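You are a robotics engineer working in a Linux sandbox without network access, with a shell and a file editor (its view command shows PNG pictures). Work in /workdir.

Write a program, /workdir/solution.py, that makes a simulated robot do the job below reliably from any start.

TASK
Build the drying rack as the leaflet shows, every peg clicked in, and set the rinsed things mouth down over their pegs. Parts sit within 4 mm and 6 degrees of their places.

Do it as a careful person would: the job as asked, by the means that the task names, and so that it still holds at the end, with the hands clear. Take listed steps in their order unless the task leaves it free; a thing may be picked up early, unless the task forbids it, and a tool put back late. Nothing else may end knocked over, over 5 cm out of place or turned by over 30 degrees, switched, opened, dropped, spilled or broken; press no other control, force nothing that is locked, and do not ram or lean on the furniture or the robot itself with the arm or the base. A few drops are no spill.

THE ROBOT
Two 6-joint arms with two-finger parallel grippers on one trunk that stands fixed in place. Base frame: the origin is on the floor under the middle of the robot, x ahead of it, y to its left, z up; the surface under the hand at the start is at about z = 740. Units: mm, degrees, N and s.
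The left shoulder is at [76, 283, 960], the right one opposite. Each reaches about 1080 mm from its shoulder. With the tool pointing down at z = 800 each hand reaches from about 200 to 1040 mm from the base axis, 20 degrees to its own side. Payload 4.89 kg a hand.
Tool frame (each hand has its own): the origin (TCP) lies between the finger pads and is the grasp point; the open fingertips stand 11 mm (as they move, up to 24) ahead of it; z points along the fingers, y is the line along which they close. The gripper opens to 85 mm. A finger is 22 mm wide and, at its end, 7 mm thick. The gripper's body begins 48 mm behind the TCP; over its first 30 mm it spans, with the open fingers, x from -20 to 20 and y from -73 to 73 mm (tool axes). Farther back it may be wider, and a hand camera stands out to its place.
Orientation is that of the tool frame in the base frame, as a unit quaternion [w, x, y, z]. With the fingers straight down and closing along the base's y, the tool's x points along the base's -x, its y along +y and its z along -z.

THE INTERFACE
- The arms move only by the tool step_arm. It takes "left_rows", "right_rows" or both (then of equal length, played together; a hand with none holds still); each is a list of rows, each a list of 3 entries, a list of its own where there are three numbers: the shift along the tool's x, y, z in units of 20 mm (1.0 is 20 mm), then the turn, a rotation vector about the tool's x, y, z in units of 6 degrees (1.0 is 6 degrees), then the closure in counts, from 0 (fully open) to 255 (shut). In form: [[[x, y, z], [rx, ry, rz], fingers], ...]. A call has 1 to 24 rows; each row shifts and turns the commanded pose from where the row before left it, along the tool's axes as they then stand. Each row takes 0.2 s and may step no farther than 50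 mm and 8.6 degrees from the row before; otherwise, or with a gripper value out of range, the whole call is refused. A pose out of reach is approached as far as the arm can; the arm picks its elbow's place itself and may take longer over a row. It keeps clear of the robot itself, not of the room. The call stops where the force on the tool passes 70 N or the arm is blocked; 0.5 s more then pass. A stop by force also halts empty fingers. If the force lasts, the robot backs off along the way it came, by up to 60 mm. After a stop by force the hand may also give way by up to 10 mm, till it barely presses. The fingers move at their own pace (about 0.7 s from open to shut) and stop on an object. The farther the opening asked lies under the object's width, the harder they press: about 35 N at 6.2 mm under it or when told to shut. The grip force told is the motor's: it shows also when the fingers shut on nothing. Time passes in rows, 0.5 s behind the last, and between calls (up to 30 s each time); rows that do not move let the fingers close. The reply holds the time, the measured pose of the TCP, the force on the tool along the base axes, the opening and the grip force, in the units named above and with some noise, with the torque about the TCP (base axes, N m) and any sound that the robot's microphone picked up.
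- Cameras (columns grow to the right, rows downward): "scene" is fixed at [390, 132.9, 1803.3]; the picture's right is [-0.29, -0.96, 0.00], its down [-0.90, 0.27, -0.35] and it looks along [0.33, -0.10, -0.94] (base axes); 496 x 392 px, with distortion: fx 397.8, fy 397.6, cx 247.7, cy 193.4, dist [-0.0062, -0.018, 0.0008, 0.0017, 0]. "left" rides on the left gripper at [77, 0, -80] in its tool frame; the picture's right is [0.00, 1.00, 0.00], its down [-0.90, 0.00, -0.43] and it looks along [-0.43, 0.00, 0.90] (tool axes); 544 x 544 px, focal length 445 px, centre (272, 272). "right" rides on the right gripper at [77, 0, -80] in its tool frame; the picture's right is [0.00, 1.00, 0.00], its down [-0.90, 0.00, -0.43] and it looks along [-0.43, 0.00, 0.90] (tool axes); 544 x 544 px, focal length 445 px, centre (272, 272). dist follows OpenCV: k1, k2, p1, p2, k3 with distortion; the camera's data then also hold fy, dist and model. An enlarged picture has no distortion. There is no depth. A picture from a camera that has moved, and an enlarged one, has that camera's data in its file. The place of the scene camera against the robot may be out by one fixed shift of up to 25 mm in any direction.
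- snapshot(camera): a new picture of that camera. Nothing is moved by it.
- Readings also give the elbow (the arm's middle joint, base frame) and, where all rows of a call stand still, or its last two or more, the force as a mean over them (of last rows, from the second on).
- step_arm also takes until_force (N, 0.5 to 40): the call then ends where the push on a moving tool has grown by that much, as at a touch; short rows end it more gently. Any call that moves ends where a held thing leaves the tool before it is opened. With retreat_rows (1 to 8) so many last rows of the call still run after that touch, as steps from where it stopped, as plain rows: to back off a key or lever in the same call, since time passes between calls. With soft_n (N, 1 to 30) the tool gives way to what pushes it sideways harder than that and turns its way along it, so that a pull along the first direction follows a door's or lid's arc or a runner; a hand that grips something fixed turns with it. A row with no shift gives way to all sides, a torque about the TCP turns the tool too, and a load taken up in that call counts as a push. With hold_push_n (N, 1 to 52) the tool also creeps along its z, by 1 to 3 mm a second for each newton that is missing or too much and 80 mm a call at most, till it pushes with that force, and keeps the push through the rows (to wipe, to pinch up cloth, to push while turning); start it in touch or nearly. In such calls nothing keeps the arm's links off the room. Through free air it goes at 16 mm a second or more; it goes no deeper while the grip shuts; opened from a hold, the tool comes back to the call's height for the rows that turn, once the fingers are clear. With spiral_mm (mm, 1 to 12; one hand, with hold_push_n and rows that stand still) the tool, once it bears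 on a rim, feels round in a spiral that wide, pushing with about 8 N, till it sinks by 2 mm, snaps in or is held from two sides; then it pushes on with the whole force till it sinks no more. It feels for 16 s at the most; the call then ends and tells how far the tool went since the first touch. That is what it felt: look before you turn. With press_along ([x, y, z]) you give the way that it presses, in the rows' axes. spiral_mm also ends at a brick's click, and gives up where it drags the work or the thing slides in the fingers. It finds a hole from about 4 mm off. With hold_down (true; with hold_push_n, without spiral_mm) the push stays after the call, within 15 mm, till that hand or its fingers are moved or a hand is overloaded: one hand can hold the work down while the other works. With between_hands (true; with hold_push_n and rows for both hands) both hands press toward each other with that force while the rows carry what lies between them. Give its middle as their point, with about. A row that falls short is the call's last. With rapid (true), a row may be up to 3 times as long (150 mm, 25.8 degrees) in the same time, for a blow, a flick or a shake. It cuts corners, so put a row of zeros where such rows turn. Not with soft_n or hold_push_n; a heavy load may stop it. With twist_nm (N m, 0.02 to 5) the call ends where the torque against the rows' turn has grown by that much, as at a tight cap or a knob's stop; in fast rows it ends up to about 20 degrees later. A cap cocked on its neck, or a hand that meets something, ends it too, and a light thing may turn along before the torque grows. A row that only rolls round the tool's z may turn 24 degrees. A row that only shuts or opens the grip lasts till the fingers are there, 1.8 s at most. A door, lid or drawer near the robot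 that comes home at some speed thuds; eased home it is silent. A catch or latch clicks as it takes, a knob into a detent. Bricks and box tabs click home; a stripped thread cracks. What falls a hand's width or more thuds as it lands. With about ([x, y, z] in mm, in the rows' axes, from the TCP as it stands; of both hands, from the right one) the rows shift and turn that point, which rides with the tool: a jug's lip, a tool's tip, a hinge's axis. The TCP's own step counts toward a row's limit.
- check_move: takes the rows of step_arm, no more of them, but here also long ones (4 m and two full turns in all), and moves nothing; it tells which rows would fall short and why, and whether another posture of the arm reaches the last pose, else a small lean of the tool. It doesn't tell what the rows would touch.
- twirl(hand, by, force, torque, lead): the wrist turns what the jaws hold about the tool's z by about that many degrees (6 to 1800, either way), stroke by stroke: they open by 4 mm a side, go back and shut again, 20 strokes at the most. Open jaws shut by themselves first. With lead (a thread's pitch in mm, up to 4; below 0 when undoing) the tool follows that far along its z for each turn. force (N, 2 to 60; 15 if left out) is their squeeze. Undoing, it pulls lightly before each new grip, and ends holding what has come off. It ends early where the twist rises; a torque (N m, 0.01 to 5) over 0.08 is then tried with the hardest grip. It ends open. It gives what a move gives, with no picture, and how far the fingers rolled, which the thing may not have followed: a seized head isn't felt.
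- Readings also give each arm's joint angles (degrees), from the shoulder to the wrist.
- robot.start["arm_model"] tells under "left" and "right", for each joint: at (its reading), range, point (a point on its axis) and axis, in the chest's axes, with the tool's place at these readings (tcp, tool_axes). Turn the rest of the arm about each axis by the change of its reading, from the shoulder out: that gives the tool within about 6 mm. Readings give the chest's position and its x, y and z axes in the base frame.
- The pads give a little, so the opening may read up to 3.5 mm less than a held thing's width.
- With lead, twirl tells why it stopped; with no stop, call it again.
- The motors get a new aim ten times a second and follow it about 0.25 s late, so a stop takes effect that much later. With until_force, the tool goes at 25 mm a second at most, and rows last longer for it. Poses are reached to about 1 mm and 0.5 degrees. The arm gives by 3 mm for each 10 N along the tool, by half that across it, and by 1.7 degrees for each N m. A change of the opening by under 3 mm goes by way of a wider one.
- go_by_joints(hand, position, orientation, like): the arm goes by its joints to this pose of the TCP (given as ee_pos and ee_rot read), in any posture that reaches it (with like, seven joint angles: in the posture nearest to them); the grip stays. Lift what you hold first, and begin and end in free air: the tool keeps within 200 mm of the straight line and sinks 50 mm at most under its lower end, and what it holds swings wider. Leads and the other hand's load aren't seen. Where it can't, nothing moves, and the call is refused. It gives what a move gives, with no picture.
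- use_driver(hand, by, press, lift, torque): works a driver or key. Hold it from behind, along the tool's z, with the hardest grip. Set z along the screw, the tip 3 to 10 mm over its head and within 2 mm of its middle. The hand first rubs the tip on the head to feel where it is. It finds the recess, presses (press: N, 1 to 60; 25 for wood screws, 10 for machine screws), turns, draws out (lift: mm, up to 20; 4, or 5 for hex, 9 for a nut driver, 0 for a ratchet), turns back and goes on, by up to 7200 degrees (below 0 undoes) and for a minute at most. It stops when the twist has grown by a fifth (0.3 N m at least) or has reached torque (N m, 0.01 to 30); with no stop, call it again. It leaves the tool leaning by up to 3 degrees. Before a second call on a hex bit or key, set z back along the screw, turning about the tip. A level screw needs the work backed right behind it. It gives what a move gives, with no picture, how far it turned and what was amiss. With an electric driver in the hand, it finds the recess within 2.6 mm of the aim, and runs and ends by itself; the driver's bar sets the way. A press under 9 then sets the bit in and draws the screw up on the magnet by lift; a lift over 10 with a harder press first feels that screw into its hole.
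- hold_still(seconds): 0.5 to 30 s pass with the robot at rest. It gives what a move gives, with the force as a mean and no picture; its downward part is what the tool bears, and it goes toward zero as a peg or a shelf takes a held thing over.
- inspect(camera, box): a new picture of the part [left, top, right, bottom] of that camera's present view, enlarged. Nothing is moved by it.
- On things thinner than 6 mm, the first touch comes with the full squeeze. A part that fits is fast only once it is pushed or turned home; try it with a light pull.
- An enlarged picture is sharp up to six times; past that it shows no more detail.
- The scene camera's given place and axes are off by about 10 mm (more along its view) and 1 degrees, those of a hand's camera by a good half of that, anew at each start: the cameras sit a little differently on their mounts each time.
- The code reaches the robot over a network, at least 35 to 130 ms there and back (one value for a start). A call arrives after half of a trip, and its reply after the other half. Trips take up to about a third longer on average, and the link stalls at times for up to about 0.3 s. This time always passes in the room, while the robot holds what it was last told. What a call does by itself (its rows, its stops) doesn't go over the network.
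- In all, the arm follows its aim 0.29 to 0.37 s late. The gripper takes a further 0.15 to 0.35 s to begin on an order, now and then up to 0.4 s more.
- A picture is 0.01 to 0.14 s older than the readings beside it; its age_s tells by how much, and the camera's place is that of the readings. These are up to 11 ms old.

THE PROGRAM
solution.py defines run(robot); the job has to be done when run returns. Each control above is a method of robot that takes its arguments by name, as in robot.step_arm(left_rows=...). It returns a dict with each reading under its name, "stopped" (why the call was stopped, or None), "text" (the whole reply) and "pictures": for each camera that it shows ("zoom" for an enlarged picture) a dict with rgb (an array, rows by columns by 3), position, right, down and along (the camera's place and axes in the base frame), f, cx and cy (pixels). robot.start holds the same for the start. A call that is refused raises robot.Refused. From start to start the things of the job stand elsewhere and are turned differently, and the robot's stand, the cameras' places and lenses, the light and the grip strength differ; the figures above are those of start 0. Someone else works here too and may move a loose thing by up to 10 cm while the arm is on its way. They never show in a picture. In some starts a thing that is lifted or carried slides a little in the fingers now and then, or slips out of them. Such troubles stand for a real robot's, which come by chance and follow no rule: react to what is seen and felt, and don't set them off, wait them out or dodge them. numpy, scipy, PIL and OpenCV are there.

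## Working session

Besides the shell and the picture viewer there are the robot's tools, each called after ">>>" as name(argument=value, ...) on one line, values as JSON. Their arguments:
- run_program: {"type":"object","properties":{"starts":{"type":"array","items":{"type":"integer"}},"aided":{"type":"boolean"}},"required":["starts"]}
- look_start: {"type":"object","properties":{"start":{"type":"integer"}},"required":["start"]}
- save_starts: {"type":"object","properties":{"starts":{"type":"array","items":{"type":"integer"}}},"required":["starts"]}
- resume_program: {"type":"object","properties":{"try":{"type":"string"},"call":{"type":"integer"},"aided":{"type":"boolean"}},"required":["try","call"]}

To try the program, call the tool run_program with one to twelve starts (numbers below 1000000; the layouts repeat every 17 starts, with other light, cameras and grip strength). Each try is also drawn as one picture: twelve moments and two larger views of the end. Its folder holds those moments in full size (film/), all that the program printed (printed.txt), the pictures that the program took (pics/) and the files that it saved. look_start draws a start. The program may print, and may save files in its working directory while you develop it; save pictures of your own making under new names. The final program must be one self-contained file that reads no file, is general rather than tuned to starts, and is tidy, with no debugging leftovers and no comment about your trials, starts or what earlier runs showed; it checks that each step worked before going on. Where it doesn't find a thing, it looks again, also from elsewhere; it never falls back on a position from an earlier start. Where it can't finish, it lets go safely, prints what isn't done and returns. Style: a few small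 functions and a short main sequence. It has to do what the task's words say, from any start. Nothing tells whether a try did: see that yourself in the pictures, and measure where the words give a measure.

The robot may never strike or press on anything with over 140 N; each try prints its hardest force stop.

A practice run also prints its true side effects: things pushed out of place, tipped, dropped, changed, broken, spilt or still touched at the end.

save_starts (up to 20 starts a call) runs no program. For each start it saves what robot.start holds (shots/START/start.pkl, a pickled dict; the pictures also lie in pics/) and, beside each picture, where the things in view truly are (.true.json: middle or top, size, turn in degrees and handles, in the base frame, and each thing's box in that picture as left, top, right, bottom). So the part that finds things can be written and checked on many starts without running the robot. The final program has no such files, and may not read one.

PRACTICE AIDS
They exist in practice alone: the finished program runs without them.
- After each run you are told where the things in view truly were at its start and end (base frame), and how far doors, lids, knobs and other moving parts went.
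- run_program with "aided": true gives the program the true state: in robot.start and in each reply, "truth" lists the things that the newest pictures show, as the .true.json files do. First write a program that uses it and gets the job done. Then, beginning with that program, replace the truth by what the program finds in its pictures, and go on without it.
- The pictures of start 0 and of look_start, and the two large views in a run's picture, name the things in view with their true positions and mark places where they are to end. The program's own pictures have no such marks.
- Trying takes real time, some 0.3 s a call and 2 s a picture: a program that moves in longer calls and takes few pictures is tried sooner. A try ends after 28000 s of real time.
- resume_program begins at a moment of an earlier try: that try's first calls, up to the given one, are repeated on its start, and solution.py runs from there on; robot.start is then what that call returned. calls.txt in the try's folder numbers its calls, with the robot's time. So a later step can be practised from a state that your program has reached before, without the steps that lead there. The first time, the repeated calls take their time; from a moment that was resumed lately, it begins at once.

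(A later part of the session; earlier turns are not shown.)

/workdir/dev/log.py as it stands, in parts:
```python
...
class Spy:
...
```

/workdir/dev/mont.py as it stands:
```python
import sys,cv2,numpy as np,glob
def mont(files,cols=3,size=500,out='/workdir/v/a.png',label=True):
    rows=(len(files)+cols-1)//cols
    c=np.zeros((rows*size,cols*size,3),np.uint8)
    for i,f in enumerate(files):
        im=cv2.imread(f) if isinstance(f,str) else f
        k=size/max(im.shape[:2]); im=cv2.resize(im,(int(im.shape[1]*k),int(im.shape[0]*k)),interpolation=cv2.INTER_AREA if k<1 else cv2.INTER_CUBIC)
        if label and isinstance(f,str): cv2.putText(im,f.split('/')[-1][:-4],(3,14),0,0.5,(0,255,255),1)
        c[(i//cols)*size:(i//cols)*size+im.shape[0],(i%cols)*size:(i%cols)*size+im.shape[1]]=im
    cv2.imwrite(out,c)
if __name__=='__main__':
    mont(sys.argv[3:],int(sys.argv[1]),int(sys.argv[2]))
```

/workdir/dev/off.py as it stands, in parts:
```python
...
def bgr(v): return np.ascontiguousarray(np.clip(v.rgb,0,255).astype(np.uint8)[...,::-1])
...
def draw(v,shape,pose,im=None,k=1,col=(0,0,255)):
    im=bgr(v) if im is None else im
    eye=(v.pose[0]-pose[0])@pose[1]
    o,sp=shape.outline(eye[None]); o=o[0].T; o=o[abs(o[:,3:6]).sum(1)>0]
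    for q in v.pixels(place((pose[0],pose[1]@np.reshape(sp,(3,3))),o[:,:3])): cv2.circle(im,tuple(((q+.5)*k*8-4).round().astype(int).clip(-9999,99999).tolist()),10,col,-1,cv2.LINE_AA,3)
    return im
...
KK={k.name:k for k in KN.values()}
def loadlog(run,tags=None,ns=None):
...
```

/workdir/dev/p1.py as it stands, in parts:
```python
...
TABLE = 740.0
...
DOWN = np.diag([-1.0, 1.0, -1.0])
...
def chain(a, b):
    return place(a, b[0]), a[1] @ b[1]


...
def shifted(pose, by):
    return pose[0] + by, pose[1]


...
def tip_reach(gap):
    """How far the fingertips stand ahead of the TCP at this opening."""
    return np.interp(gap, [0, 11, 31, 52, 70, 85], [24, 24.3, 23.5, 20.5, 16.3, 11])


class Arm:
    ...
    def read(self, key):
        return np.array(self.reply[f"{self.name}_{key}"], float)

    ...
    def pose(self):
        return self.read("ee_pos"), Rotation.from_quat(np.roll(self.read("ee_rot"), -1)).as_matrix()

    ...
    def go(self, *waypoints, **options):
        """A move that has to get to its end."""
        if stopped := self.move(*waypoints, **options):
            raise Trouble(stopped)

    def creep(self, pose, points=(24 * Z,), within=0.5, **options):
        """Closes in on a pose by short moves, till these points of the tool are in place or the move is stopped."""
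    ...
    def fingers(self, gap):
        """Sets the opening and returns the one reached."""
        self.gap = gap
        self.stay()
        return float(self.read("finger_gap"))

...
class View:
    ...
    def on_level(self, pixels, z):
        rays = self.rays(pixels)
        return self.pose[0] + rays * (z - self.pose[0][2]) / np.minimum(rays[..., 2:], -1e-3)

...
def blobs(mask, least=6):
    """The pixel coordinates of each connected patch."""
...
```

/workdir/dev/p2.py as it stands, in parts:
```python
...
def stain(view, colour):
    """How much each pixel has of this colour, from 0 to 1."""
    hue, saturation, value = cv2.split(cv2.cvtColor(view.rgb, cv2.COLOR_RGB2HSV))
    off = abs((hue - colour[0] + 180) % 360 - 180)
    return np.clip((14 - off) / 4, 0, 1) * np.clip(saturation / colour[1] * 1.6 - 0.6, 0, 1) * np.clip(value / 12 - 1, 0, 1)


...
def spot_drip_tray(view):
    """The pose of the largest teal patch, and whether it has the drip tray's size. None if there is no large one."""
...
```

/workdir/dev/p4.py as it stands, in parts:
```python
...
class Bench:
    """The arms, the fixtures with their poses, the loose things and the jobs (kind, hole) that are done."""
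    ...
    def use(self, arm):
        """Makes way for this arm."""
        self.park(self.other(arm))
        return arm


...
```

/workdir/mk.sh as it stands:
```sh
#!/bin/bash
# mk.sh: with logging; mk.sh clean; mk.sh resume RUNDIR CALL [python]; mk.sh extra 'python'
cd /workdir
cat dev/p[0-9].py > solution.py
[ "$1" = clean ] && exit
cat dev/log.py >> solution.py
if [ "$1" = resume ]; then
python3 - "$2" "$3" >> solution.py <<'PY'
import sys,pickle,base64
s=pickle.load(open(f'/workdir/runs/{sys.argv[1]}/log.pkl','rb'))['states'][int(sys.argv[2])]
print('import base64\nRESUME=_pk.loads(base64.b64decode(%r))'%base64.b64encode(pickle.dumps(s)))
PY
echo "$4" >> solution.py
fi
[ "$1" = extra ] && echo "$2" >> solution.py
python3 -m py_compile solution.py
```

```bash
cd /workdir; cat > /tmp/q.sh <<'EOF'
#!/bin/bash
# q.sh RUN FROM TO [all]: log lines between two call numbers
f=/workdir/runs/$1/log.txt
awk -v a=$2 -v b=$3 '($1+0==$1 && $2 ~ /s$/){n=$1} n>=a && n<=b' $f | { [ -n "$4" ] && cat || grep -v '^ *[0-9]* *[0-9]*s *\. '; } | sed 's/the commanded pose is now the measured one//; s/stopped in row/row/; s/the force on the tool changed by as much as was asked/touch/' | cut -c1-${W:-230}
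EOF
chmod +x /tmp/q.sh; cp /tmp/q.sh dev/q.sh
for s in 0 3 4 12; do echo == $s; grep -E 'calibrate|lens|sight_drip|^ *[0-9]* *[0-9]*s *= (None|\()|!!|> ' runs/018_start$s/log.txt | grep -v 'calibrate $' | grep -v 'sight_drip_tray $' | awk '$1<200' | head -24 | cut -c1-200; done
```

```text
== 0
  17    32s    = left 6 lens [-1.75, 1.0, 3.99, -0.2, -0.19, 0.51] deck [615.1 349.  762.5] yaw -57.8 tilt 0.8 | true [615.0, 349.0, 765.0] -58.0 1 cpu 0.2
  41    54s    = None [([665.0, -38.0, 748.0], -90.0)] cpu 0.3
  41    54s   !! seat_deck the drip tray does not show whole
  58    88s    = left 6 lens [-1.71, 1.14, 4.15, -0.13, -0.21, 0.63] deck [615.  349.  762.2] yaw -57.9 tilt 0.8 | true [615.0, 349.0, 765.0] -58.0 1 cpu 0.2
  64    96s    = (array([665.8, -37.5, 740. ]), np.float64(89.8)) [([665.0, -38.0, 748.0], -90.0)] cpu 0.1
  86   126s      > left {'until_force': 5} [673.  -37.9 789.2] F [-1.4  0.9 -2.1] gap 7.9 | stopped in row 1 (left hand): the force on the tool changed by as much as was asked; the commanded pose now 
 104   160s    = right 6 lens [-7.33, -5.04, 3.44, -0.32, -0.65, -0.18] deck [667.3 -37.9 760. ] yaw -90.0 tilt 0.0 | true [667.0, -38.0, 763.0] -90.0 0 cpu 0.2
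 158   250s   = left w18 at [645.9 116.6 803.7] tilt 0 gap 30.5 cost 0 -> left w18 at [711.1  52.2 815.2] tilt 0 gap 30.5 cost 0 cpu 0.5
 176   276s      > left {'hold_push_n': 16} [712.   51.9 815.1] F [-3.   2.2 17.2] gap 12.5 | heard: snap
 188   297s   = left w18 at [683.5 143.5 807.6] tilt 0 gap 30.5 cost 0 -> left w18 at [710.8  -7.5 815.2] tilt 0 gap 30.5 cost 0 cpu 0.5
== 3
  17    32s    = left 6 lens [1.04, -3.83, 10.26, 0.2, 0.18, 0.28] deck [580.9 287.1 763.1] yaw 88.1 tilt 0.6 | true [581.0, 288.0, 765.0] 88.0 1 cpu 0.1
  41    54s    = None [([615.0, -88.0, 748.0], -90.0)] cpu 0.3
  41    54s   !! seat_deck the drip tray does not show whole
  58    89s    = left 6 lens [1.18, -3.91, 10.51, 0.22, 0.17, 0.29] deck [580.7 287.2 762.8] yaw 88.0 tilt 0.6 | true [581.0, 288.0, 765.0] 88.0 1 cpu 0.2
  64    96s    = (array([616. , -88.3, 740. ]), np.float64(89.9)) [([615.0, -88.0, 748.0], -90.0)] cpu 0.1
  81   122s      > left {'until_force': 5} [623.5 -88.2 793.9] F [ 0.8 -0.1 -1.3] gap 8.2 | stopped in row 1 (left hand): the force on the tool changed by as much as was asked; the commanded pose now 
  99   157s    = right 6 lens [1.84, 4.7, 3.53, 0.45, 0.09, -0.11] deck [616.5 -88.  763.3] yaw -89.9 tilt 0.0 | true [617.0, -88.0, 766.0] -90.0 2 cpu 0.2
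  99   157s   !! seat_deck the deck does not sit in the tray
 118   194s    = left 6 lens [0.54, -4.11, 10.99, 0.15, 0.25, 0.34] deck [617.3 -88.2 763.8] yaw -89.9 tilt 0.0 | true [617.0, -88.0, 766.0] -90.0 2 cpu 0.2
 126   204s    = None [([615.0, -88.0, 748.0], -90.0)] cpu 0.1
 140   228s      > left {'until_force': 5} [572.8 286.5 791.2] F [-0.3  0.  -1.3] gap 7.7 | stopped in row 1 (left hand): the force on the tool changed by as much as was asked; the commanded pose now 
 143   232s   !! seat_deck the drip tray does not show whole
 163   272s    = left 6 lens [1.08, -3.62, 10.28, 0.25, 0.18, 0.36] deck [578.6 287.1 762.8] yaw 88.1 tilt 0.1 | true [579.0, 287.0, 765.0] 88.0 0 cpu 0.2
 187   294s    = None [([616.0, -88.0, 748.0], -90.0)] cpu 0.3
 187   294s   !! seat_deck the drip tray does not show whole
 187   294s  !! persist the drip tray does not show whole
== 4
  17    33s    = left 6 lens [8.87, 4.17, 3.46, 1.02, -0.05, 0.11] deck [561.9 240.7 762.1] yaw 158.7 tilt 0.8 | true [562.0, 240.0, 765.0] 159.0 1 cpu 0.2
  21    39s    = (array([ 477.1, -131.1,  740. ]), np.float64(178.2)) [([477.0, -132.0, 748.0], -2.0)] cpu 0.1
  36    65s      > left {'until_force': 5} [ 477.7 -124.1  793.9] F [ 0.3 -0.8 -2.7] gap 7.8 | stopped in row 1 (left hand): the force on the tool changed by as much as was asked; the commanded pose n
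  55   106s    = right 6 lens [-3.76, -2.59, -2.87, 0.39, 0.32, 0.43] deck [ 478.1 -129.7  763. ] yaw -1.5 tilt 0.1 | true [478.0, -130.0, 766.0] -1.0 2 cpu 0.2
  55   106s   !! seat_deck the deck does not sit in the tray
  74   144s    = left 6 lens [9.25, 3.94, 3.43, 1.0, -0.09, 0.08] deck [ 477.5 -129.6  763.3] yaw -1.4 tilt 0.0 | true [478.0, -130.0, 766.0] -1.0 2 cpu 0.2
  82   154s    = None [([477.0, -132.0, 748.0], -2.0)] cpu 0.1
  93   173s      > left {} [485.1 -96.4 915.8] F [0.  0.1 0.7] gap 0.1 | stopped in row 9 (left hand): the held thing left the tool; the commanded pose is now the measured one
  93   173s    !! carry_deck stopped in row 9 (left hand): the held thing left the tool; the commanded pose is now the measured one
  93   173s   !! seat_deck stopped in row 9 (left hand): the held thing left the tool; the commanded pose is now the measured one
 115   216s    = left 6 lens [9.6, 3.95, 3.42, 0.98, -0.16, 0.17] deck [ 477.8 -131.7  760.2] yaw -2.1 tilt 0.0 | true [478.0, -132.0, 763.0] -2.0 0 cpu 0.2
 123   226s    = None [([477.0, -132.0, 748.0], -3.0)] cpu 0.1
 142   258s      > left {'until_force': 5} [559.2 234.5 796.6] F [-0.2  0.3 -3.2] gap 8.1 | stopped in row 1 (left hand): the force on the tool changed by as much as was asked; the commanded pose now 
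 145   262s   !! seat_deck the drip tray does not show whole
 165   302s    = left 6 lens [8.95, 3.84, 3.51, 0.97, -0.06, 0.08] deck [561.1 240.5 762.1] yaw 158.5 tilt 0.8 | true [561.0, 240.0, 765.0] 158.0 1 cpu 0.2
 169   308s    = (array([ 477.2, -130.6,  740. ]), np.float64(177.7)) [([477.0, -131.0, 748.0], -2.0)] cpu 0.1
 178   323s      > left {} [542.2 157.3 914. ] F [-0.6  0.3  0.2] gap 0.1 | heard: thud stopped in row 11 (left hand): the held thing left the tool; the commanded pose is now the measured one
 178   323s    !! carry_deck stopped in row 11 (left hand): the held thing left the tool; the commanded pose is now the measured one
 178   323s   !! seat_deck stopped in row 11 (left hand): the held thing left the tool; the commanded pose is now the measured one
 178   323s  !! persist stopped in row 11 (left hand): the held thing left the tool; the commanded pose is now the measured one
== 12
  17    31s    = left 6 lens [-5.54, -2.43, -11.5, -0.38, -0.03, -0.05] deck [551.2 155.7 761.6] yaw 77.0 tilt 0.3 | true [551.0, 156.0, 764.0] 77.0 4 cpu 0.2
  23    38s    = (array([ 666. , -187.7,  740. ]), np.float64(90.0)) [([665.0, -188.0, 748.0], -90.0)] cpu 0.1
  42    65s      > left {'until_force': 5} [ 673.1 -188.3  793.3] F [-0.5 -1.3  0.9] gap 8.0 | stopped in row 1 (left hand): the force on the tool changed by as much as was asked; the commanded pose n
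  60   100s    = right 6 lens [3.13, 1.94, -8.44, 0.27, 0.28, 0.13] deck [ 667.4 -188.   763.6] yaw -89.9 tilt 0.0 | true [668.0, -188.0, 766.0] -90.0 2 cpu 0.2
  60   100s   !! seat_deck the deck does not sit in the tray
  74   127s    = left 4 lens [-5.42, -2.63, -10.77, -0.41, -0.04, -0.24] deck [ 668.2 -188.2  763.2] yaw -89.9 tilt 0.0 | true [668.0, -188.0, 766.0] -90.0 2 cpu 0.2
  82   136s    = None [([665.0, -188.0, 748.0], -90.0)] cpu 0.1
  97   160s      > left {'until_force': 5} [544.5 157.3 789.7] F [ 1.1  0.6 -1.8] gap 8.1 | stopped in row 1 (left hand): the force on the tool changed by as much as was asked; the commanded pose now 
 100   164s   !! seat_deck the drip tray does not show whole
 120   204s    = left 6 lens [-5.19, -2.53, -11.65, -0.4, -0.12, -0.05] deck [549.8 155.  761.4] yaw 77.0 tilt 0.3 | true [549.0, 155.0, 764.0] 77.0 4 cpu 0.2
 132   216s    = (array([ 668.1, -188.6,  740. ]), np.float64(90.0)) [([667.0, -188.0, 748.0], -90.0)] cpu 0.2
 150   242s      > left {'until_force': 5} [ 675.1 -188.2  788.1] F [-0.9  0.2 -2.2] gap 7.8 | stopped in row 1 (left hand): the force on the tool changed by as much as was asked; the commanded pose n
 168   277s    = right 6 lens [3.36, 1.45, -8.22, 0.22, 0.23, 0.17] deck [ 668.9 -189.1  760.1] yaw -89.8 tilt 0.1 | true [669.0, -189.0, 763.0] -90.0 0 cpu 0.2
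```

```bash
cd /workdir && grep -n "persist install ('cup'" runs/018_start0/log.txt; n=$(grep "persist install ('cup'" runs/018_start0/log.txt | awk '{print $1}'); /tmp/q.sh 018_start0 $n $((n+32)) all | head -70
```

```text
785: 558   948s persist install ('cup', 4)
 558   948s      rated 0.81 bottle [ 710.8 -129.8  802.7] tilt 0 err [-0.2  0.2 -1.3] ttilt 179
 558   948s      rated 0.81 bottle [ 710.7 -129.9  802.7] tilt 1 err [-0.3  0.1 -1.3] ttilt 179
 558   948s      rated 0.81 bottle [ 710.8 -129.8  802.7] tilt 0 err [-0.2  0.2 -1.3] ttilt 179
 558   948s   = bottle [ 711.  -129.5  803.8] tilt 0 err [ 0.   0.5 -0.2] ttilt 179 cpu 0.5
 558   948s persist install ('cup', 4)
 558   948s  examine cup [495.   11.9 760.5]
 559   951s     . left 13 {} [476.9  -8.1 891.9] F [0.1 1.1 0.9] gap 85.3
 561   956s     . left 18 {} [488.7  36.4 894.6] F [-0.7  0.  -0.4] gap 85.3
 562   956s   = cup [494.7  12.1 761.1] tilt 180 err [-0.3  0.1  0.1] ttilt 0 rated 0.92 cpu 0.8
 562   956s  plan 
 562   956s   = right w18 at [494.7  12.1 786.2] tilt 0 gap 59 cost 0 -> left w15 at [626.4  40.2 801.6] tilt 0 gap 55 cost 0 cpu 0.2
 562   956s  pick 
 563   960s     . left 14 {} [ 431.   542.9 1050.2] F [-0.5  0.3  0.1] gap 85.3
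 564   964s     . right 16 {} [493.4  13.9 866.2] F [ 0.1  0.5 -0.4] gap 58.5
 565   964s      rated 0.91 cup [494.9  12.  760.9] tilt 180 err [-0.1  0.  -0.1] ttilt 0
 565   964s      rated 0.91 cup [494.9  12.  761. ] tilt 180 err [-0.1  0.  -0. ] ttilt 0
 565   964s      rated 0.81 cup [494.9  12.  760.9] tilt 180 err [-0.1  0.  -0.1] ttilt 0
 565   964s   take cup [494.9  12.  760.9] tilt 180 err [-0.1  0.  -0.1] ttilt 0
 566   968s      . right 2 {'until_force': 8} [495.6  12.  794. ] F [0.5 0.  0.4] gap 58.5
 567   969s      . right 1 {'until_force': 5} [496.   12.  786.9] F [0.  0.4 0.4] gap 58.5
 568   970s      . right 1 {'until_force': 5} [494.8  11.7 785. ] F [ 0.8 -1.  -0.1] gap 58.5
 569   971s      . right 1 {'until_force': 5} [494.5  11.7 785.8] F [-0.8  0.2  0.5] gap 58.5
 570   972s      . right 1 {'until_force': 5} [495.1  12.2 786. ] F [ 0.3  0.2 -0.5] gap 58.5
 571   974s      . right 1 {} [495.1  12.3 786.1] F [ 0.2  0.1 -0.7] gap 0.0
 571   974s    !! take the fingers did not close on the thing
 571   974s   !! pick the fingers did not close on the thing
 571   974s  free_hands 
 571   974s   let_go 
 572   975s      . right 1 {} [495.1  12.3 786.1] F [-0.4  0.6  0.4] gap 14.9
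 573   976s      . right 2 {} [495.4  13.1 798.3] F [ 0.5 -0.4  0.1] gap 14.9
 574   977s      . right 3 {} [495.4  13.  866.5] F [-0.4  0.   0.3] gap 14.9
 575   981s     . right 16 {} [ 431.1 -542.3 1048.5] F [-0.7 -0.5 -0.5] gap 84.8
 575   981s  survey 
 576   985s     . right 17 {} [ 419.6 -105.7 1057.6] F [ 0.  -1.6 -0.2] gap 84.8
 578   987s     . right 7 {} [ 392.4 -275.3 1061. ] F [-0.3 -0.6  0.8] gap 84.8
 580   990s     . right 8 {} [ 405.4 -440.6 1060.8] F [ 0.2 -0.9 -0.1] gap 84.8
 582   992s     . right 7 {} [ 381.9 -572.8 1061. ] F [ 0.6  0.7 -0.4] gap 84.8
 584   994s     . right 6 {} [ 579.3 -589.2 1060.7] F [ 0.2 -0.3 -0.1] gap 84.8
 586   996s     . right 6 {} [ 568.3 -415.2 1055.8] F [ 0.6  0.1 -0.4] gap 84.8
 588   998s     . right 5 {} [ 571.9 -282.  1061. ] F [0.6 0.3 0.2] gap 84.8
 590   999s     . right 6 {} [ 561.1 -120.  1060.3] F [-0.3 -0.4 -0.8] gap 84.8
```

```bash
cd /workdir && n=$(grep "persist install ('bottle', 0" runs/018_start0/log.txt | awk '{print $1}'); /tmp/q.sh 018_start0 $n $((n+45)) all | head -90
```

```text
 352   570s      rated 0.90 short peg [ 627.6 -119.3  769.3] tilt 0 err [-0.4  0.7  1.3] ttilt 0
 352   570s      rated 0.90 short peg [ 627.6 -119.3  769.3] tilt 0 err [-0.4  0.7  1.3] ttilt 0
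 352   570s      rated 0.90 short peg [ 627.6 -119.3  769.3] tilt 0 err [-0.4  0.7  1.3] ttilt 0
 352   570s   = short peg [ 627.7 -118.7  768. ] tilt 0 err [-0.3  1.3  0. ] ttilt 0 cpu 0.4
 352   570s persist install ('bottle', 0)
 352   570s  examine bottle [ 445.9 -407.1  778.8]
 353   574s     . left 18 {} [ 431.2  541.  1046.9] F [-0.2 -1.3  0.5] gap 85.1
 354   578s     . right 15 {} [ 397.2 -346.6  948.9] F [ 0.7  0.5 -0.4] gap 85.3
 356   583s     . right 21 {} [ 438.1 -484.7  949.6] F [-0.7  0.4 -0.3] gap 85.3
 357   583s   = bottle [ 445.4 -407.1  779.5] tilt 180 err [ 0.4 -0.1 -0.5] ttilt 0 rated 0.95 cpu 0.9
 357   583s  plan 
 357   583s   = right w12 at [ 445.4 -407.1  801.4] tilt 0 gap 51.5 cost 0 -> left w18 at [711.3  51.5 845.1] tilt 0 gap 51.5 cost 0 cpu 0.3
 357   583s  pick 
 358   588s     . right 16 {} [ 445.9 -407.3  882.1] F [-0.6  0.7 -0.6] gap 51.5
 359   588s      rated 0.96 bottle [ 445.3 -407.1  779.6] tilt 180 err [ 0.3 -0.1 -0.4] ttilt 0
 359   588s      rated 0.97 bottle [ 445.3 -407.1  779.6] tilt 180 err [ 0.3 -0.1 -0.4] ttilt 0
 359   588s      rated 0.96 bottle [ 445.3 -407.1  779.6] tilt 180 err [ 0.3 -0.1 -0.4] ttilt 0
 359   588s   take bottle [ 445.3 -407.1  779.6] tilt 180 err [ 0.3 -0.1 -0.4] ttilt 0
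 360   592s      . right 2 {'until_force': 8} [ 445.7 -405.4  809.4] F [-0.2  0.3  0.6] gap 51.5
 361   593s      . right 1 {'until_force': 5} [ 445.1 -407.6  801.4] F [-0.5  0.8  1.2] gap 51.5
 362   595s      . right 1 {} [ 445.1 -407.6  801.6] F [ 0.2 -0.6 -0.1] gap 33.8
 362   595s    = right held [ 0.   0.  21.8] ax [ 0.   0.  57.3] bottle [ 445.1 -407.5  779.8] tilt 180 err [ 0.1  0.5 -0.2] ttilt 0 gap 33.8 cpu 0.0
 363   597s    . right 4 {} [ 445.1 -407.6  831.8] F [-0.5  0.6 -0.5] gap 33.8
 363   597s  hand_over 
 364   603s     . right 24 {} [ 567.3 -155.2  992.4] F [-0.4 -0.3 -1.2] gap 33.8
 365   604s     . right 3 {} [ 577.7 -131.1  998.5] F [-0.7  0.1  0.4] gap 33.8
 366   610s     . left 24 {} [ 455.6  -58.9 1009.2] F [ 0.8  0.  -0.2] gap 53.1
 367   611s     . left 1 {} [ 456.   -58.7 1009.3] F [ 0.6 -0.1  0. ] gap 53.1
 367   611s   check_hold 
 369   611s       rated 0.57 bottle [ 557.9 -120.3 1001. ] tilt 85 err [-1.1  0.7  0. ] ttilt 95
 369   611s       rated 0.57 bottle [ 558.  -120.3 1001.1] tilt 85 err [-1.   0.7  0.1] ttilt 95
 369   611s       rated 0.57 bottle [ 557.9 -120.3 1001. ] tilt 85 err [-1.1  0.7  0. ] ttilt 95
 369   611s    = right held [ 0.2 -0.8 22.6] ax [ 0.1 -0.7 57.3] bottle [ 557.9 -120.3 1001. ] tilt 85 err [-1.1  0.7  0. ] ttilt 95 gap 33.8 cpu 0.2
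 369   611s   take bottle [ 557.9 -120.3 1001. ] tilt 85 err [-1.1  0.7  0. ] ttilt 95
 370   615s      . left 2 {'until_force': 8} [ 513.2  -95.1 1005.5] F [-0.7  0.3 -0.1] gap 53.1
 371   616s      . left 1 {'until_force': 5} [ 520.9  -99.2 1005.9] F [-0.3  0.3 -0.5] gap 53.1
 372   616s      . left 1 {'until_force': 5} [ 522.4 -100.  1004.9] F [-0.4  0.1  0. ] gap 53.1
 373   618s      . left 1 {} [ 522.2 -100.2 1004.7] F [ 0.   1.  -1.4] gap 34.2
 373   618s    = left held [-0.3 -0.  41.1] ax [  0.    0.  -57.3] bottle [ 557.8 -120.4 1000.8] tilt 84 err [-1.2  0.6 -0.2] ttilt 95 gap 34.2 cpu 0.0
 373   618s   let_go 
 374   619s      . right 1 {} [ 577.7 -131.5  998.5] F [-0.3  0.2 -0.3] gap 53.6
 375   620s      . right 3 {} [ 588.  -136.9  996.6] F [ 0.1  1.  -0.2] gap 53.6
 376   622s      . right 3 {} [ 647.5 -170.3  992.3] F [ 0.9 -0.3  0.3] gap 53.6
 376   622s   check_hold 
 378   622s       rated 0.65 bottle [ 561.1 -121.4 1001.5] tilt 86 err [ 2.1 -0.4  0.5] ttilt 95
 378   622s       rated 0.65 bottle [ 561.2 -121.4 1001.5] tilt 86 err [ 2.2 -0.4  0.5] ttilt 95
 378   622s       rated 0.65 bottle [ 561.1 -121.4 1001.5] tilt 86 err [ 2.1 -0.4  0.5] ttilt 95
 378   622s    = left held [-0.4  1.2 44.4] ax [  0.7  -1.  -57.3] bottle [ 561.1 -121.4 1001.5] tilt 86 err [ 2.1 -0.4  0.5] ttilt 95 gap 34.2 cpu 0.2
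 379   628s     . right 24 {} [ 480.8 -455.2 1036.5] F [0.6 0.2 0.1] gap 85.2
 380   630s     . right 8 {} [ 428.4 -541.2 1050.8] F [0.6 0.6 0.6] gap 85.2
 380   630s  set_on_rack 
 381   636s     . left 22 {} [711.5  51.1 970. ] F [ 0.3  0.5 -1.1] gap 34.2
 382   636s   follow_deck 
 382   636s    = deck [667.1 -39.2 760. ] yaw -89.9 tilt 0.0 | true [667.0, -40.0, 763.0] -90.0 0 cpu 0.1
 382   636s   check_hold 
 383   636s       rated 0.58 bottle [712.   51.6 926.5] tilt 1 err [ 0.   0.6 -1.5] ttilt 180
 383   636s       rated 0.58 bottle [711.9  51.6 926.5] tilt 1 err [-0.1  0.6 -1.5] ttilt 180
 383   636s       rated 0.58 bottle [712.   51.6 926.5] tilt 1 err [ 0.   0.6 -1.5] ttilt 180
 383   636s    = left held [-0.4  0.9 43.5] ax [  0.7  -1.4 -57.3] bottle [712.   51.6 926.5] tilt 1 err [ 0.   0.6 -1.5] ttilt 180 gap 34.2 cpu 0.2
 384   637s     . left 3 {} [711.8  50.8 909.4] F [-0.6 -0.6  0.2] gap 34.2
 385   638s     . left 1 {'until_force': 4} [711.7  50.  901.1] F [ 0.2 -0.2  0.3] gap 34.2
 386   639s     . left 1 {'until_force': 4} [711.1  51.3 899.9] F [ 0.3  0.3 -0.3] gap 34.2
 387   640s     . left 1 {'until_force': 4} [710.   51.5 900. ] F [-0.1  0.9  0. ] gap 34.2
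 388   641s     . left 1 {'until_force': 4} [710.9  51.4 900.9] F [ 1.4  0.1 -0.4] gap 34.2
 389   642s     . left 1 {'until_force': 4} [711.8  50.5 900.2] F [ 0.1 -0.4  1. ] gap 34.2
 389   642s   lower_onto_peg seat [711.1  51.  847.3]
 390   643s      . left 1 {'until_force': 3} [710.9  51.1 891.9] F [ 0.3 -0.3 -0.1] gap 34.2
 391   644s      . left 1 {'until_force': 3} [710.9  51.1 882.5] F [-0.7  0.2  0. ] gap 34.2
 392   645s      . left 1 {'until_force': 3} [712.   50.9 873. ] F [-0.1  1.3 -0.4] gap 34.2
 393   646s      . left 1 {'until_force': 3} [711.6  50.9 864.1] F [-0.2 -0.4 -0.2] gap 34.2
 394   647s      . left 1 {'until_force': 3} [711.6  51.2 854.7] F [0.6 1.8 0.3] gap 34.2
 395   648s      . left 1 {'until_force': 3} [712.   50.9 845.7] F [ 0.  -0.5  0. ] gap 34.2
 396   648s      . left 1 {'until_force': 3} [710.8  50.6 846.2] F [1.8 0.4 0.8] gap 34.2
 396   648s   let_go 
 397   650s      . left 1 {} [710.6  50.4 845.9] F [-0.2 -0.4  0.1] gap 51.2
```

```bash
cd /workdir && /tmp/q.sh 018_start0 620 680 all | grep -v -E '^ {8}(tall|short|funnel|pot|bottle|fix)' | head -62; cat > /tmp/a.py <<'EOF'
exec(open('/workdir/dev/off.py').read())
V,S=loadlog('018_start0',tags=('examine','pick','check_hold'))
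mont([v.file for n,v in V.items() if n>558][:12],4,400)
EOF
python3 /tmp/a.py
```

```text
 621  1030s     . left 5 {} [ 726.9  164.6 1056.2] F [ 0.   0.  -0.7] gap 85.3
 623  1032s     . left 6 {} [ 745.8  -19.3 1061.5] F [-0.4  0.2 -0.5] gap 85.3
 624  1032s   = deck [666.5 -39.7 760. ] yaw -89.7 tilt 0.0 | true [666.0, -40.0, 763.0] -90.0 0
        cup [462.6  93.2 759.2] tilt 180
 624  1032s  examine cup [462.6  93.2 759.2]
 625  1065s     . left 11 {} [439.   94.3 892.4] F [0.  0.5 0.2] gap 85.3
 627  1070s     . left 18 {} [478.  114.4 889.4] F [ 0.5 -0.1 -0.1] gap 85.3
 628  1070s   = cup [461.8  93.2 760.7] tilt 180 err [-0.2  0.2 -0.3] ttilt 0 rated 1.01 cpu 0.7
 628  1070s  plan 
 628  1070s   = left w18 at [461.8  93.2 785.7] tilt 0 gap 59 cost 0 -> right w15 at [626.1  40.1 801.6] tilt 0 gap 55 cost 0 cpu 0.2
 628  1070s  pick 
 629  1075s     . left 17 {} [462.   91.4 864.8] F [ 0.   0.3 -0.9] gap 58.7
 630  1075s      rated 1.00 cup [461.9  93.3 760.9] tilt 180 err [-0.1  0.3 -0.1] ttilt 0
 630  1075s      rated 1.01 cup [461.8  93.3 760.9] tilt 180 err [-0.2  0.3 -0.1] ttilt 0
 630  1075s      rated 1.00 cup [461.9  93.3 760.9] tilt 180 err [-0.1  0.3 -0.1] ttilt 0
 630  1075s   take cup [461.9  93.3 760.9] tilt 180 err [-0.1  0.3 -0.1] ttilt 0
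 631  1079s      . left 2 {'until_force': 8} [462.6  94.3 796.2] F [-0.2  0.6  0.6] gap 58.7
 632  1080s      . left 1 {'until_force': 5} [461.4  93.4 788.1] F [ 0.5  0.1 -0.4] gap 58.7
 633  1081s      . left 1 {'until_force': 5} [461.5  93.4 785.1] F [0.9 0.5 0.1] gap 58.7
 634  1082s      . left 1 {'until_force': 5} [462.4  93.1 786.1] F [ 0.2 -0.7 -0.9] gap 58.7
 635  1082s      . left 1 {'until_force': 5} [461.5  93.6 786. ] F [ 0.7 -0.8 -0.4] gap 58.7
 636  1083s      . left 1 {'until_force': 5} [461.7  93.3 785.3] F [ 1.1 -0.6  0.3] gap 58.7
 637  1085s      > left {} [461.9  93.2 786.1] F [-0.8 -0.6  2.7] gap 34.6 | heard: crack
 637  1085s    !! take the fingers did not close on the thing
 637  1085s   !! pick the fingers did not close on the thing
 637  1085s  free_hands 
 637  1085s   put_down 
 638  1088s      . left 8 {} [419.5 100.6 812.5] F [ 0.3  0.6 -0.5] gap 34.6
 639  1089s      . left 1 {'until_force': 2.5} [419.6 100.1 803.6] F [-0.4  0.6 -0.6] gap 34.6
 640  1090s      . left 1 {'until_force': 2.5} [419.8 100.  794.4] F [ 0.5 -0.1  0.3] gap 34.6
 641  1091s      > left {'until_force': 2.5} [419.5 100.  786.3] F [-0.9  0.1  1. ] gap 34.6 | row 1 (left hand): touch; the commanded pose now lies on the row's line, as far along as the tool got
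 641  1091s    let_go 
 642  1093s       . left 1 {} [419.5 100.  786.3] F [0.3 0.1 0.6] gap 52.1
 643  1094s       . left 2 {} [419.3 100.  798.7] F [-0.6 -0.9 -1.6] gap 52.1
 644  1095s       . left 3 {} [419.2 100.3 864.9] F [-0.1 -0.3 -0.6] gap 52.1
 645  1098s     . left 14 {} [ 432.4  538.8 1049.8] F [ 0.2 -0.1 -0.9] gap 85.0
 645  1098s  survey 
 646  1103s     . right 17 {} [ 405.9 -119.3 1060.8] F [-0.1  0.4  0.1] gap 84.8
 648  1105s     . right 7 {} [ 397.4 -269.4 1061.4] F [0.1 0.  0.1] gap 84.8
 650  1107s     . right 8 {} [ 417.7 -435.7 1060.3] F [0.7 0.  0.5] gap 84.8
 652  1109s     . right 7 {} [ 401.2 -603.3 1060.5] F [0.2 0.6 0.7] gap 84.8
 654  1111s     . right 5 {} [ 553.5 -574.1 1059.5] F [-0.2 -0.8  0.6] gap 84.8
 656  1113s     . right 6 {} [ 552.  -412.2 1060.2] F [-0.2 -0.1 -0.3] gap 84.8
 658  1115s     . right 6 {} [ 551.2 -255.9 1058.1] F [0.  0.3 0.3] gap 84.8
 660  1117s     . right 5 {} [ 576.7 -126.6 1058.6] F [-0.3  0.7  0.4] gap 84.8
 662  1118s     . right 5 {} [ 743.6 -111.6 1058.8] F [-0.1  0.8 -0.2] gap 84.8
 664  1120s     . right 5 {} [ 745.1 -265.6 1062.8] F [-0.3  0.2 -0.7] gap 84.8
 666  1122s     . right 5 {} [ 733.4 -418.3 1059.9] F [ 0.7  0.  -0.5] gap 84.8
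 668  1124s     . right 6 {} [ 737.5 -599.6 1060. ] F [-0.1 -0.1  0.7] gap 84.8
 670  1127s     . right 9 {} [ 432.3 -542.2 1047.7] F [0.7 0.  0.5] gap 84.8
 671  1128s     . left 3 {} [ 417.2  489.6 1060. ] F [-0.6  0.   0.2] gap 85.0
 673  1130s     . left 7 {} [ 389.2  346.8 1060.9] F [-0.7  0.5 -0.4] gap 85.0
 675  1132s     . left 9 {} [ 421.4  140.8 1062.8] F [-0.7 -0.9 -0.6] gap 85.0
 677  1134s     . left 5 {} [ 408.5    8.3 1058.6] F [-0.2  0.  -0.1] gap 85.0
 679  1136s     . left 5 {} [ 574.9  -20.2 1059.5] F [ 0.1  0.4 -0.7] gap 85.0
```

```bash
cd /workdir && cat > /tmp/a.py <<'EOF'
exec(open('/workdir/dev/off.py').read())
ims=[]
for r in ('018_start0','018_start3'):
    V,S=loadlog(r,tags=('sight_drip_tray',))
    for n,v in list(V.items())[:6]:
        teal = cv2.morphologyEx(np.uint8(stain(v, (180, 0.25)) > 0.5), cv2.MORPH_OPEN, np.ones((7, 7)))
        px=max(blobs(teal,6000),key=len,default=None)
        if px is not None: print(r,n,v.pose[0],np.array(cv2.minAreaRect(np.float32(v.on_level(px, TABLE + 15)[:, :2]))[1]),spot_drip_tray(v)[0][0],spot_drip_tray(v)[1])
    for n,v in list(V.items())[1:3]:
        im=bgr(v); teal = cv2.morphologyEx(np.uint8(stain(v, (180, 0.25)) > 0.5), cv2.MORPH_OPEN, np.ones((7, 7)))
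        cv2.drawContours(im,cv2.findContours(teal,cv2.RETR_LIST,cv2.CHAIN_APPROX_NONE)[0],-1,(0,0,255)); ims.append(im)
for r in ('018_start7','018_start12','018_start0'):
    V,S=loadlog(r,tags=('check_hold',))
    c=[v for v in V.values() if any(h and h[0]=='short peg' for h in v.held)][:2 if r!='018_start0' else 0]
    for v in c:
        h=[h for h in v.held if h][0]; im=(255*(bgr(v)/255.)**.6).astype(np.uint8); draw(v,KK[h[0]],chain(h[2],h[1]),im); ims.append(im)
mont(ims,4,480)
EOF
python3 /tmp/a.py; grep -h -A4 'check_hold $' runs/018_start{0,7,12}/log.txt | grep short | awk '{print $1,$3,$4}' | uniq | tr '\n' ';'
```

```text
018_start0 19 [ 405.62   -9.35 1136.74] [161.18 258.65] [666.69 -36.92 740.  ] False
018_start0 21 [ 536.6    12.03 1139.23] [157.9  258.11] [665.72 -37.43 740.  ] False
018_start0 23 [ 549.31   12.95 1137.43] [258.53 157.71] [665.86 -37.31 740.  ] False
018_start0 25 [ 358.92 -179.75 1137.63] [162.65 258.66] [666.64 -36.99 740.  ] False
018_start0 27 [ 519.71   16.05 1133.33] [158.29 258.63] [665.82 -37.38 740.  ] False
018_start0 29 [ 524.6    -1.37 1137.53] [158.03 258.24] [665.97 -37.49 740.  ] False
018_start3 19 [ 404.99   -6.77 1130.19] [159.96 258.84] [616.76 -88.66 740.  ] False
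018_start3 21 [ 485.28  -39.27 1129.99] [258.37 157.38] [616.13 -88.34 740.  ] False
018_start3 23 [ 496.98  -35.48 1129.59] [258.23 157.6 ] [615.31 -88.41 740.  ] False
018_start3 25 [ 357.13 -175.36 1130.39] [258.32 161.67] [616.48 -88.52 740.  ] False
018_start3 27 [ 466.76  -34.3  1128.7 ] [258.4  158.17] [615.85 -88.14 740.  ] False
018_start3 29 [ 471.79  -50.89 1129.19] [258.43 157.82] [615.81 -88.4  740.  ] False
284 rated 0.45;284 = left;311 rated 0.44;311 = left;341 rated 0.40;341 = left;247 rated 0.08;247 rated 0.09;247 !! check_hold;327 rated 0.08;327 rated 0.07;327 rated 0.08;327 !! check_hold;414 rated 0.12;414 !! check_hold;504 rated 0.03;504 !! check_hold;352 rated 0.16;352 !! check_hold;435 rated 0.17;435 !! check_hold;514 rated 0.12;514 rated 0.19;514 !! check_hold;596 rated 0.14;596 rated 0.13;596 rated 0.14;596 !! check_hold;
```

View /workdir/v/a.png

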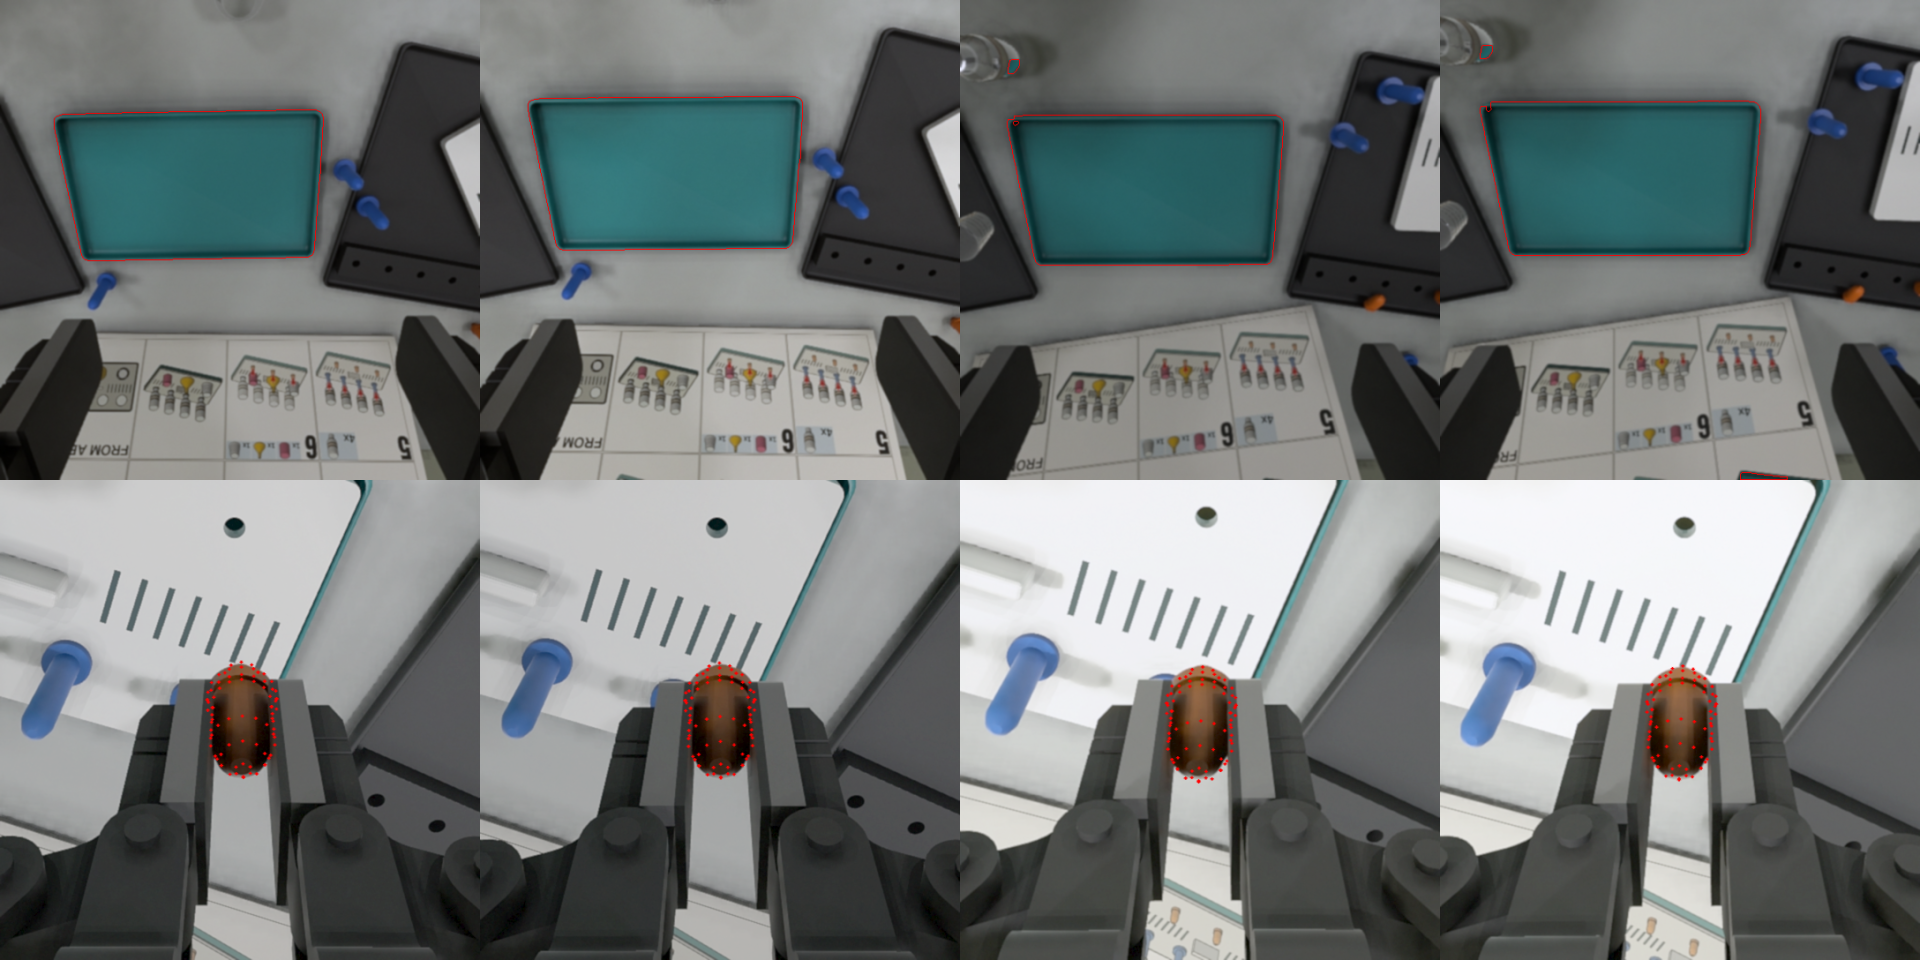

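```bash
cd /workdir && grep -E '> |!!|held \[' runs/017_start4/log.txt | sed 's/left joints allow.*\]//' | cut -c1-210 | tail -32
cat > dev/x1.py <<'EOF'
def run(robot):
    robot = Spy(robot); b = Bench(robot); T = robot.start['truth']
    R = b.use(b.arms[1])
    for name, top, w, bite in (('measuring cup', 21, 41, 18), ('lens pot', 18, 32, 17), ('yellow funnel', 28, 11, 19)):
        t = [t for t in T if t['name'] == name]
        if not t: continue
        c = np.array(t[0]['centre']); g = c + (top - bite + tip_reach(w)) * Z, DOWN
        R.gap = w + 18; R.go(shifted(R.pose, (980 - R.pose[0][2]) * Z), shifted(g, 170 * Z), shifted(g, 10 * Z)); R.creep(g)
        out = name
        for d in (-2, 1, 2, 3, 4, 5, 6, 8, 11, 50):
            R.fingers(max(0, w - d)); out += f" | {d}: {R.read('finger_gap'):.1f} {R.read('finger_force'):.0f}N" + ' CRACK' * ('crack' in R.reply['text'])
        print(out); R.fingers(w + 18); R.go(shifted(g, 170 * Z))
EOF
./mk.sh extra "$(cat dev/x1.py)"
```

```text
  44    73s      > left {'until_force': 5} [ 477.9 -124.5  787.8] F [ 0.7 -0.1  1.8] gap 7.8 |  stopped in row 1 (left hand): the force on the tool changed by as much as was asked; the commanded pose now lies o
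 117   208s   = left w18 at [533.8  83.2 807.8] tilt 0 gap 30.5 cost 0 -> left w17 at [389.3 -82.8 815.2] tilt 0 gap 30.5 cost 0 cpu 0.5
 122   221s    = left held [ 0.4  0.  32.1] ax [  0.    0.  -57.3] tall peg [533.8  83.  775.6] tilt 0 err [-0.2  0.   0.6] ttilt 0 gap 12.2 cpu 0.0
 126   225s    = left held [-18.9  -2.2  55.8] ax [-28.    0.3 -50. ] tall peg [400.9 -96.1 883.9] tilt 29 err [ 12.9 -14.1 -23.1] ttilt 0 gap 12.2 cpu 0.1
 131   233s      > left {'hold_push_n': 16} [356.3 -52.8 813.6] F [-3.3  3.8 13.4] gap 12.2 | 
 132   244s      > left {'hold_push_n': 22, 'spiral_mm': 3} [346.1 -47.8 780.9] F [0.1 0.  2.2] gap 12.2 |  stopped in row 10 (left hand): it sank and bears again, or is held from two sides; the commanded pose 
 133   247s      > left {'hold_push_n': 32} [346.1 -49.  779.1] F [-5.4  2.8 30.3] gap 12.2 | 
 140   260s   !! verify the tall peg does not sit in its place
 194   358s    !! examine the bottle is not where it was seen
 204   385s   = left w18 at [595.6 103.7 807.7] tilt 0 gap 30.5 cost 0 -> left w17 at [390.9 -84.2 815.2] tilt 0 gap 30.5 cost 0 cpu 0.5
 210   399s    = left held [ 0.4  0.  32.2] ax [  0.    0.  -57.3] tall peg [595.5 103.6 775.5] tilt 0 err [-0.5 -0.4  0.5] ttilt 1 gap 12.3 cpu 0.0
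 214   404s    = left held [-23.5  -2.6  67. ] ax [-25.1   0.4 -51.5] tall peg [ 407.5 -102.7  873.7] tilt 26 err [ 16.5 -17.7 -34.3] ttilt 0 gap 12.3 cpu 0.1
 220   413s      > left {'hold_push_n': 16} [352.6 -50.  815.6] F [-3.   2.  13.7] gap 12.3 | 
 221   424s      > left {'hold_push_n': 22, 'spiral_mm': 3} [340.5 -42.8 779. ] F [0.3 1.4 1.5] gap 12.3 |  stopped in row 10 (left hand): it sank and bears again, or is held from two sides; the commanded pose 
 222   427s      > left {'hold_push_n': 32} [340.6 -44.3 775.8] F [-8.6  1.2 29.2] gap 12.3 | 
 230   443s   !! verify the tall peg does not sit in its place
 284   541s   = left w17 at [829.1 117.7 803.9] tilt 0 gap 30.5 cost 0 -> left w17 at [405.1 -85.8 815.2] tilt 0 gap 30.5 cost 0 cpu 0.4
 292   555s    = left held [ 0.6 -0.  32.9] ax [  0.    0.  -57.3] tall peg [829.1 117.9 771.7] tilt 0 err [0.1 0.9 0.7] ttilt 1 gap 12.5 cpu 0.0
 296   560s    = left held [-18.   -2.2  56.4] ax [-26.    1.6 -51. ] tall peg [417.7 -97.1 885.6] tilt 27 err [ 12.7 -13.1 -22.4] ttilt 1 gap 12.5 cpu 0.1
 299   566s      > left {'hold_push_n': 16} [372.7 -58.5 816. ] F [-4.7  2.9 14.9] gap 12.5 | 
 300   573s      > left {'hold_push_n': 22, 'spiral_mm': 3} [365.3 -52.1 801.2] F [-0.6  0.3  2. ] gap 12.5 |  stopped in row 10 (left hand): it sank and bears again, or is held from two sides; the commanded po
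 301   576s      > left {'hold_push_n': 32} [366.8 -52.8 796.9] F [ 1.9  5.9 29. ] gap 12.5 | 
 304   581s      > left {} [332.7 -29.8 852.1] F [-0.5 -0.2  0. ] gap 31.6 |  heard: thud, thud, thud, thud
 309   590s   !! verify the tall peg does not sit in its place
 363   689s   = left w18 at [841.9 330.7 803.8] tilt 0 gap 30.5 cost 0 -> left w17 at [393.6 -86.3 815.2] tilt 0 gap 30.5 cost 0 cpu 0.4
 371   706s    = left held [-0.2 -0.  31.9] ax [  0.    0.  -57.3] tall peg [842.  330.9 771.7] tilt 0 err [-0.  -0.1  0.7] ttilt 1 gap 12.5 cpu 0.0
 373   711s     > left {} [474.4 -12.6 936.4] F [-0.9  0.7  0.1] gap 0.0 |  heard: thud stopped in row 16 (left hand): the held thing left the tool; the commanded pose is now the measured one
 373   711s   !! set_on_rack stopped in row 16 (left hand): the held thing left the tool; the commanded pose is now the measured one
 373   711s  !! persist stopped in row 16 (left hand): the held thing left the tool; the commanded pose is now the measured one
```

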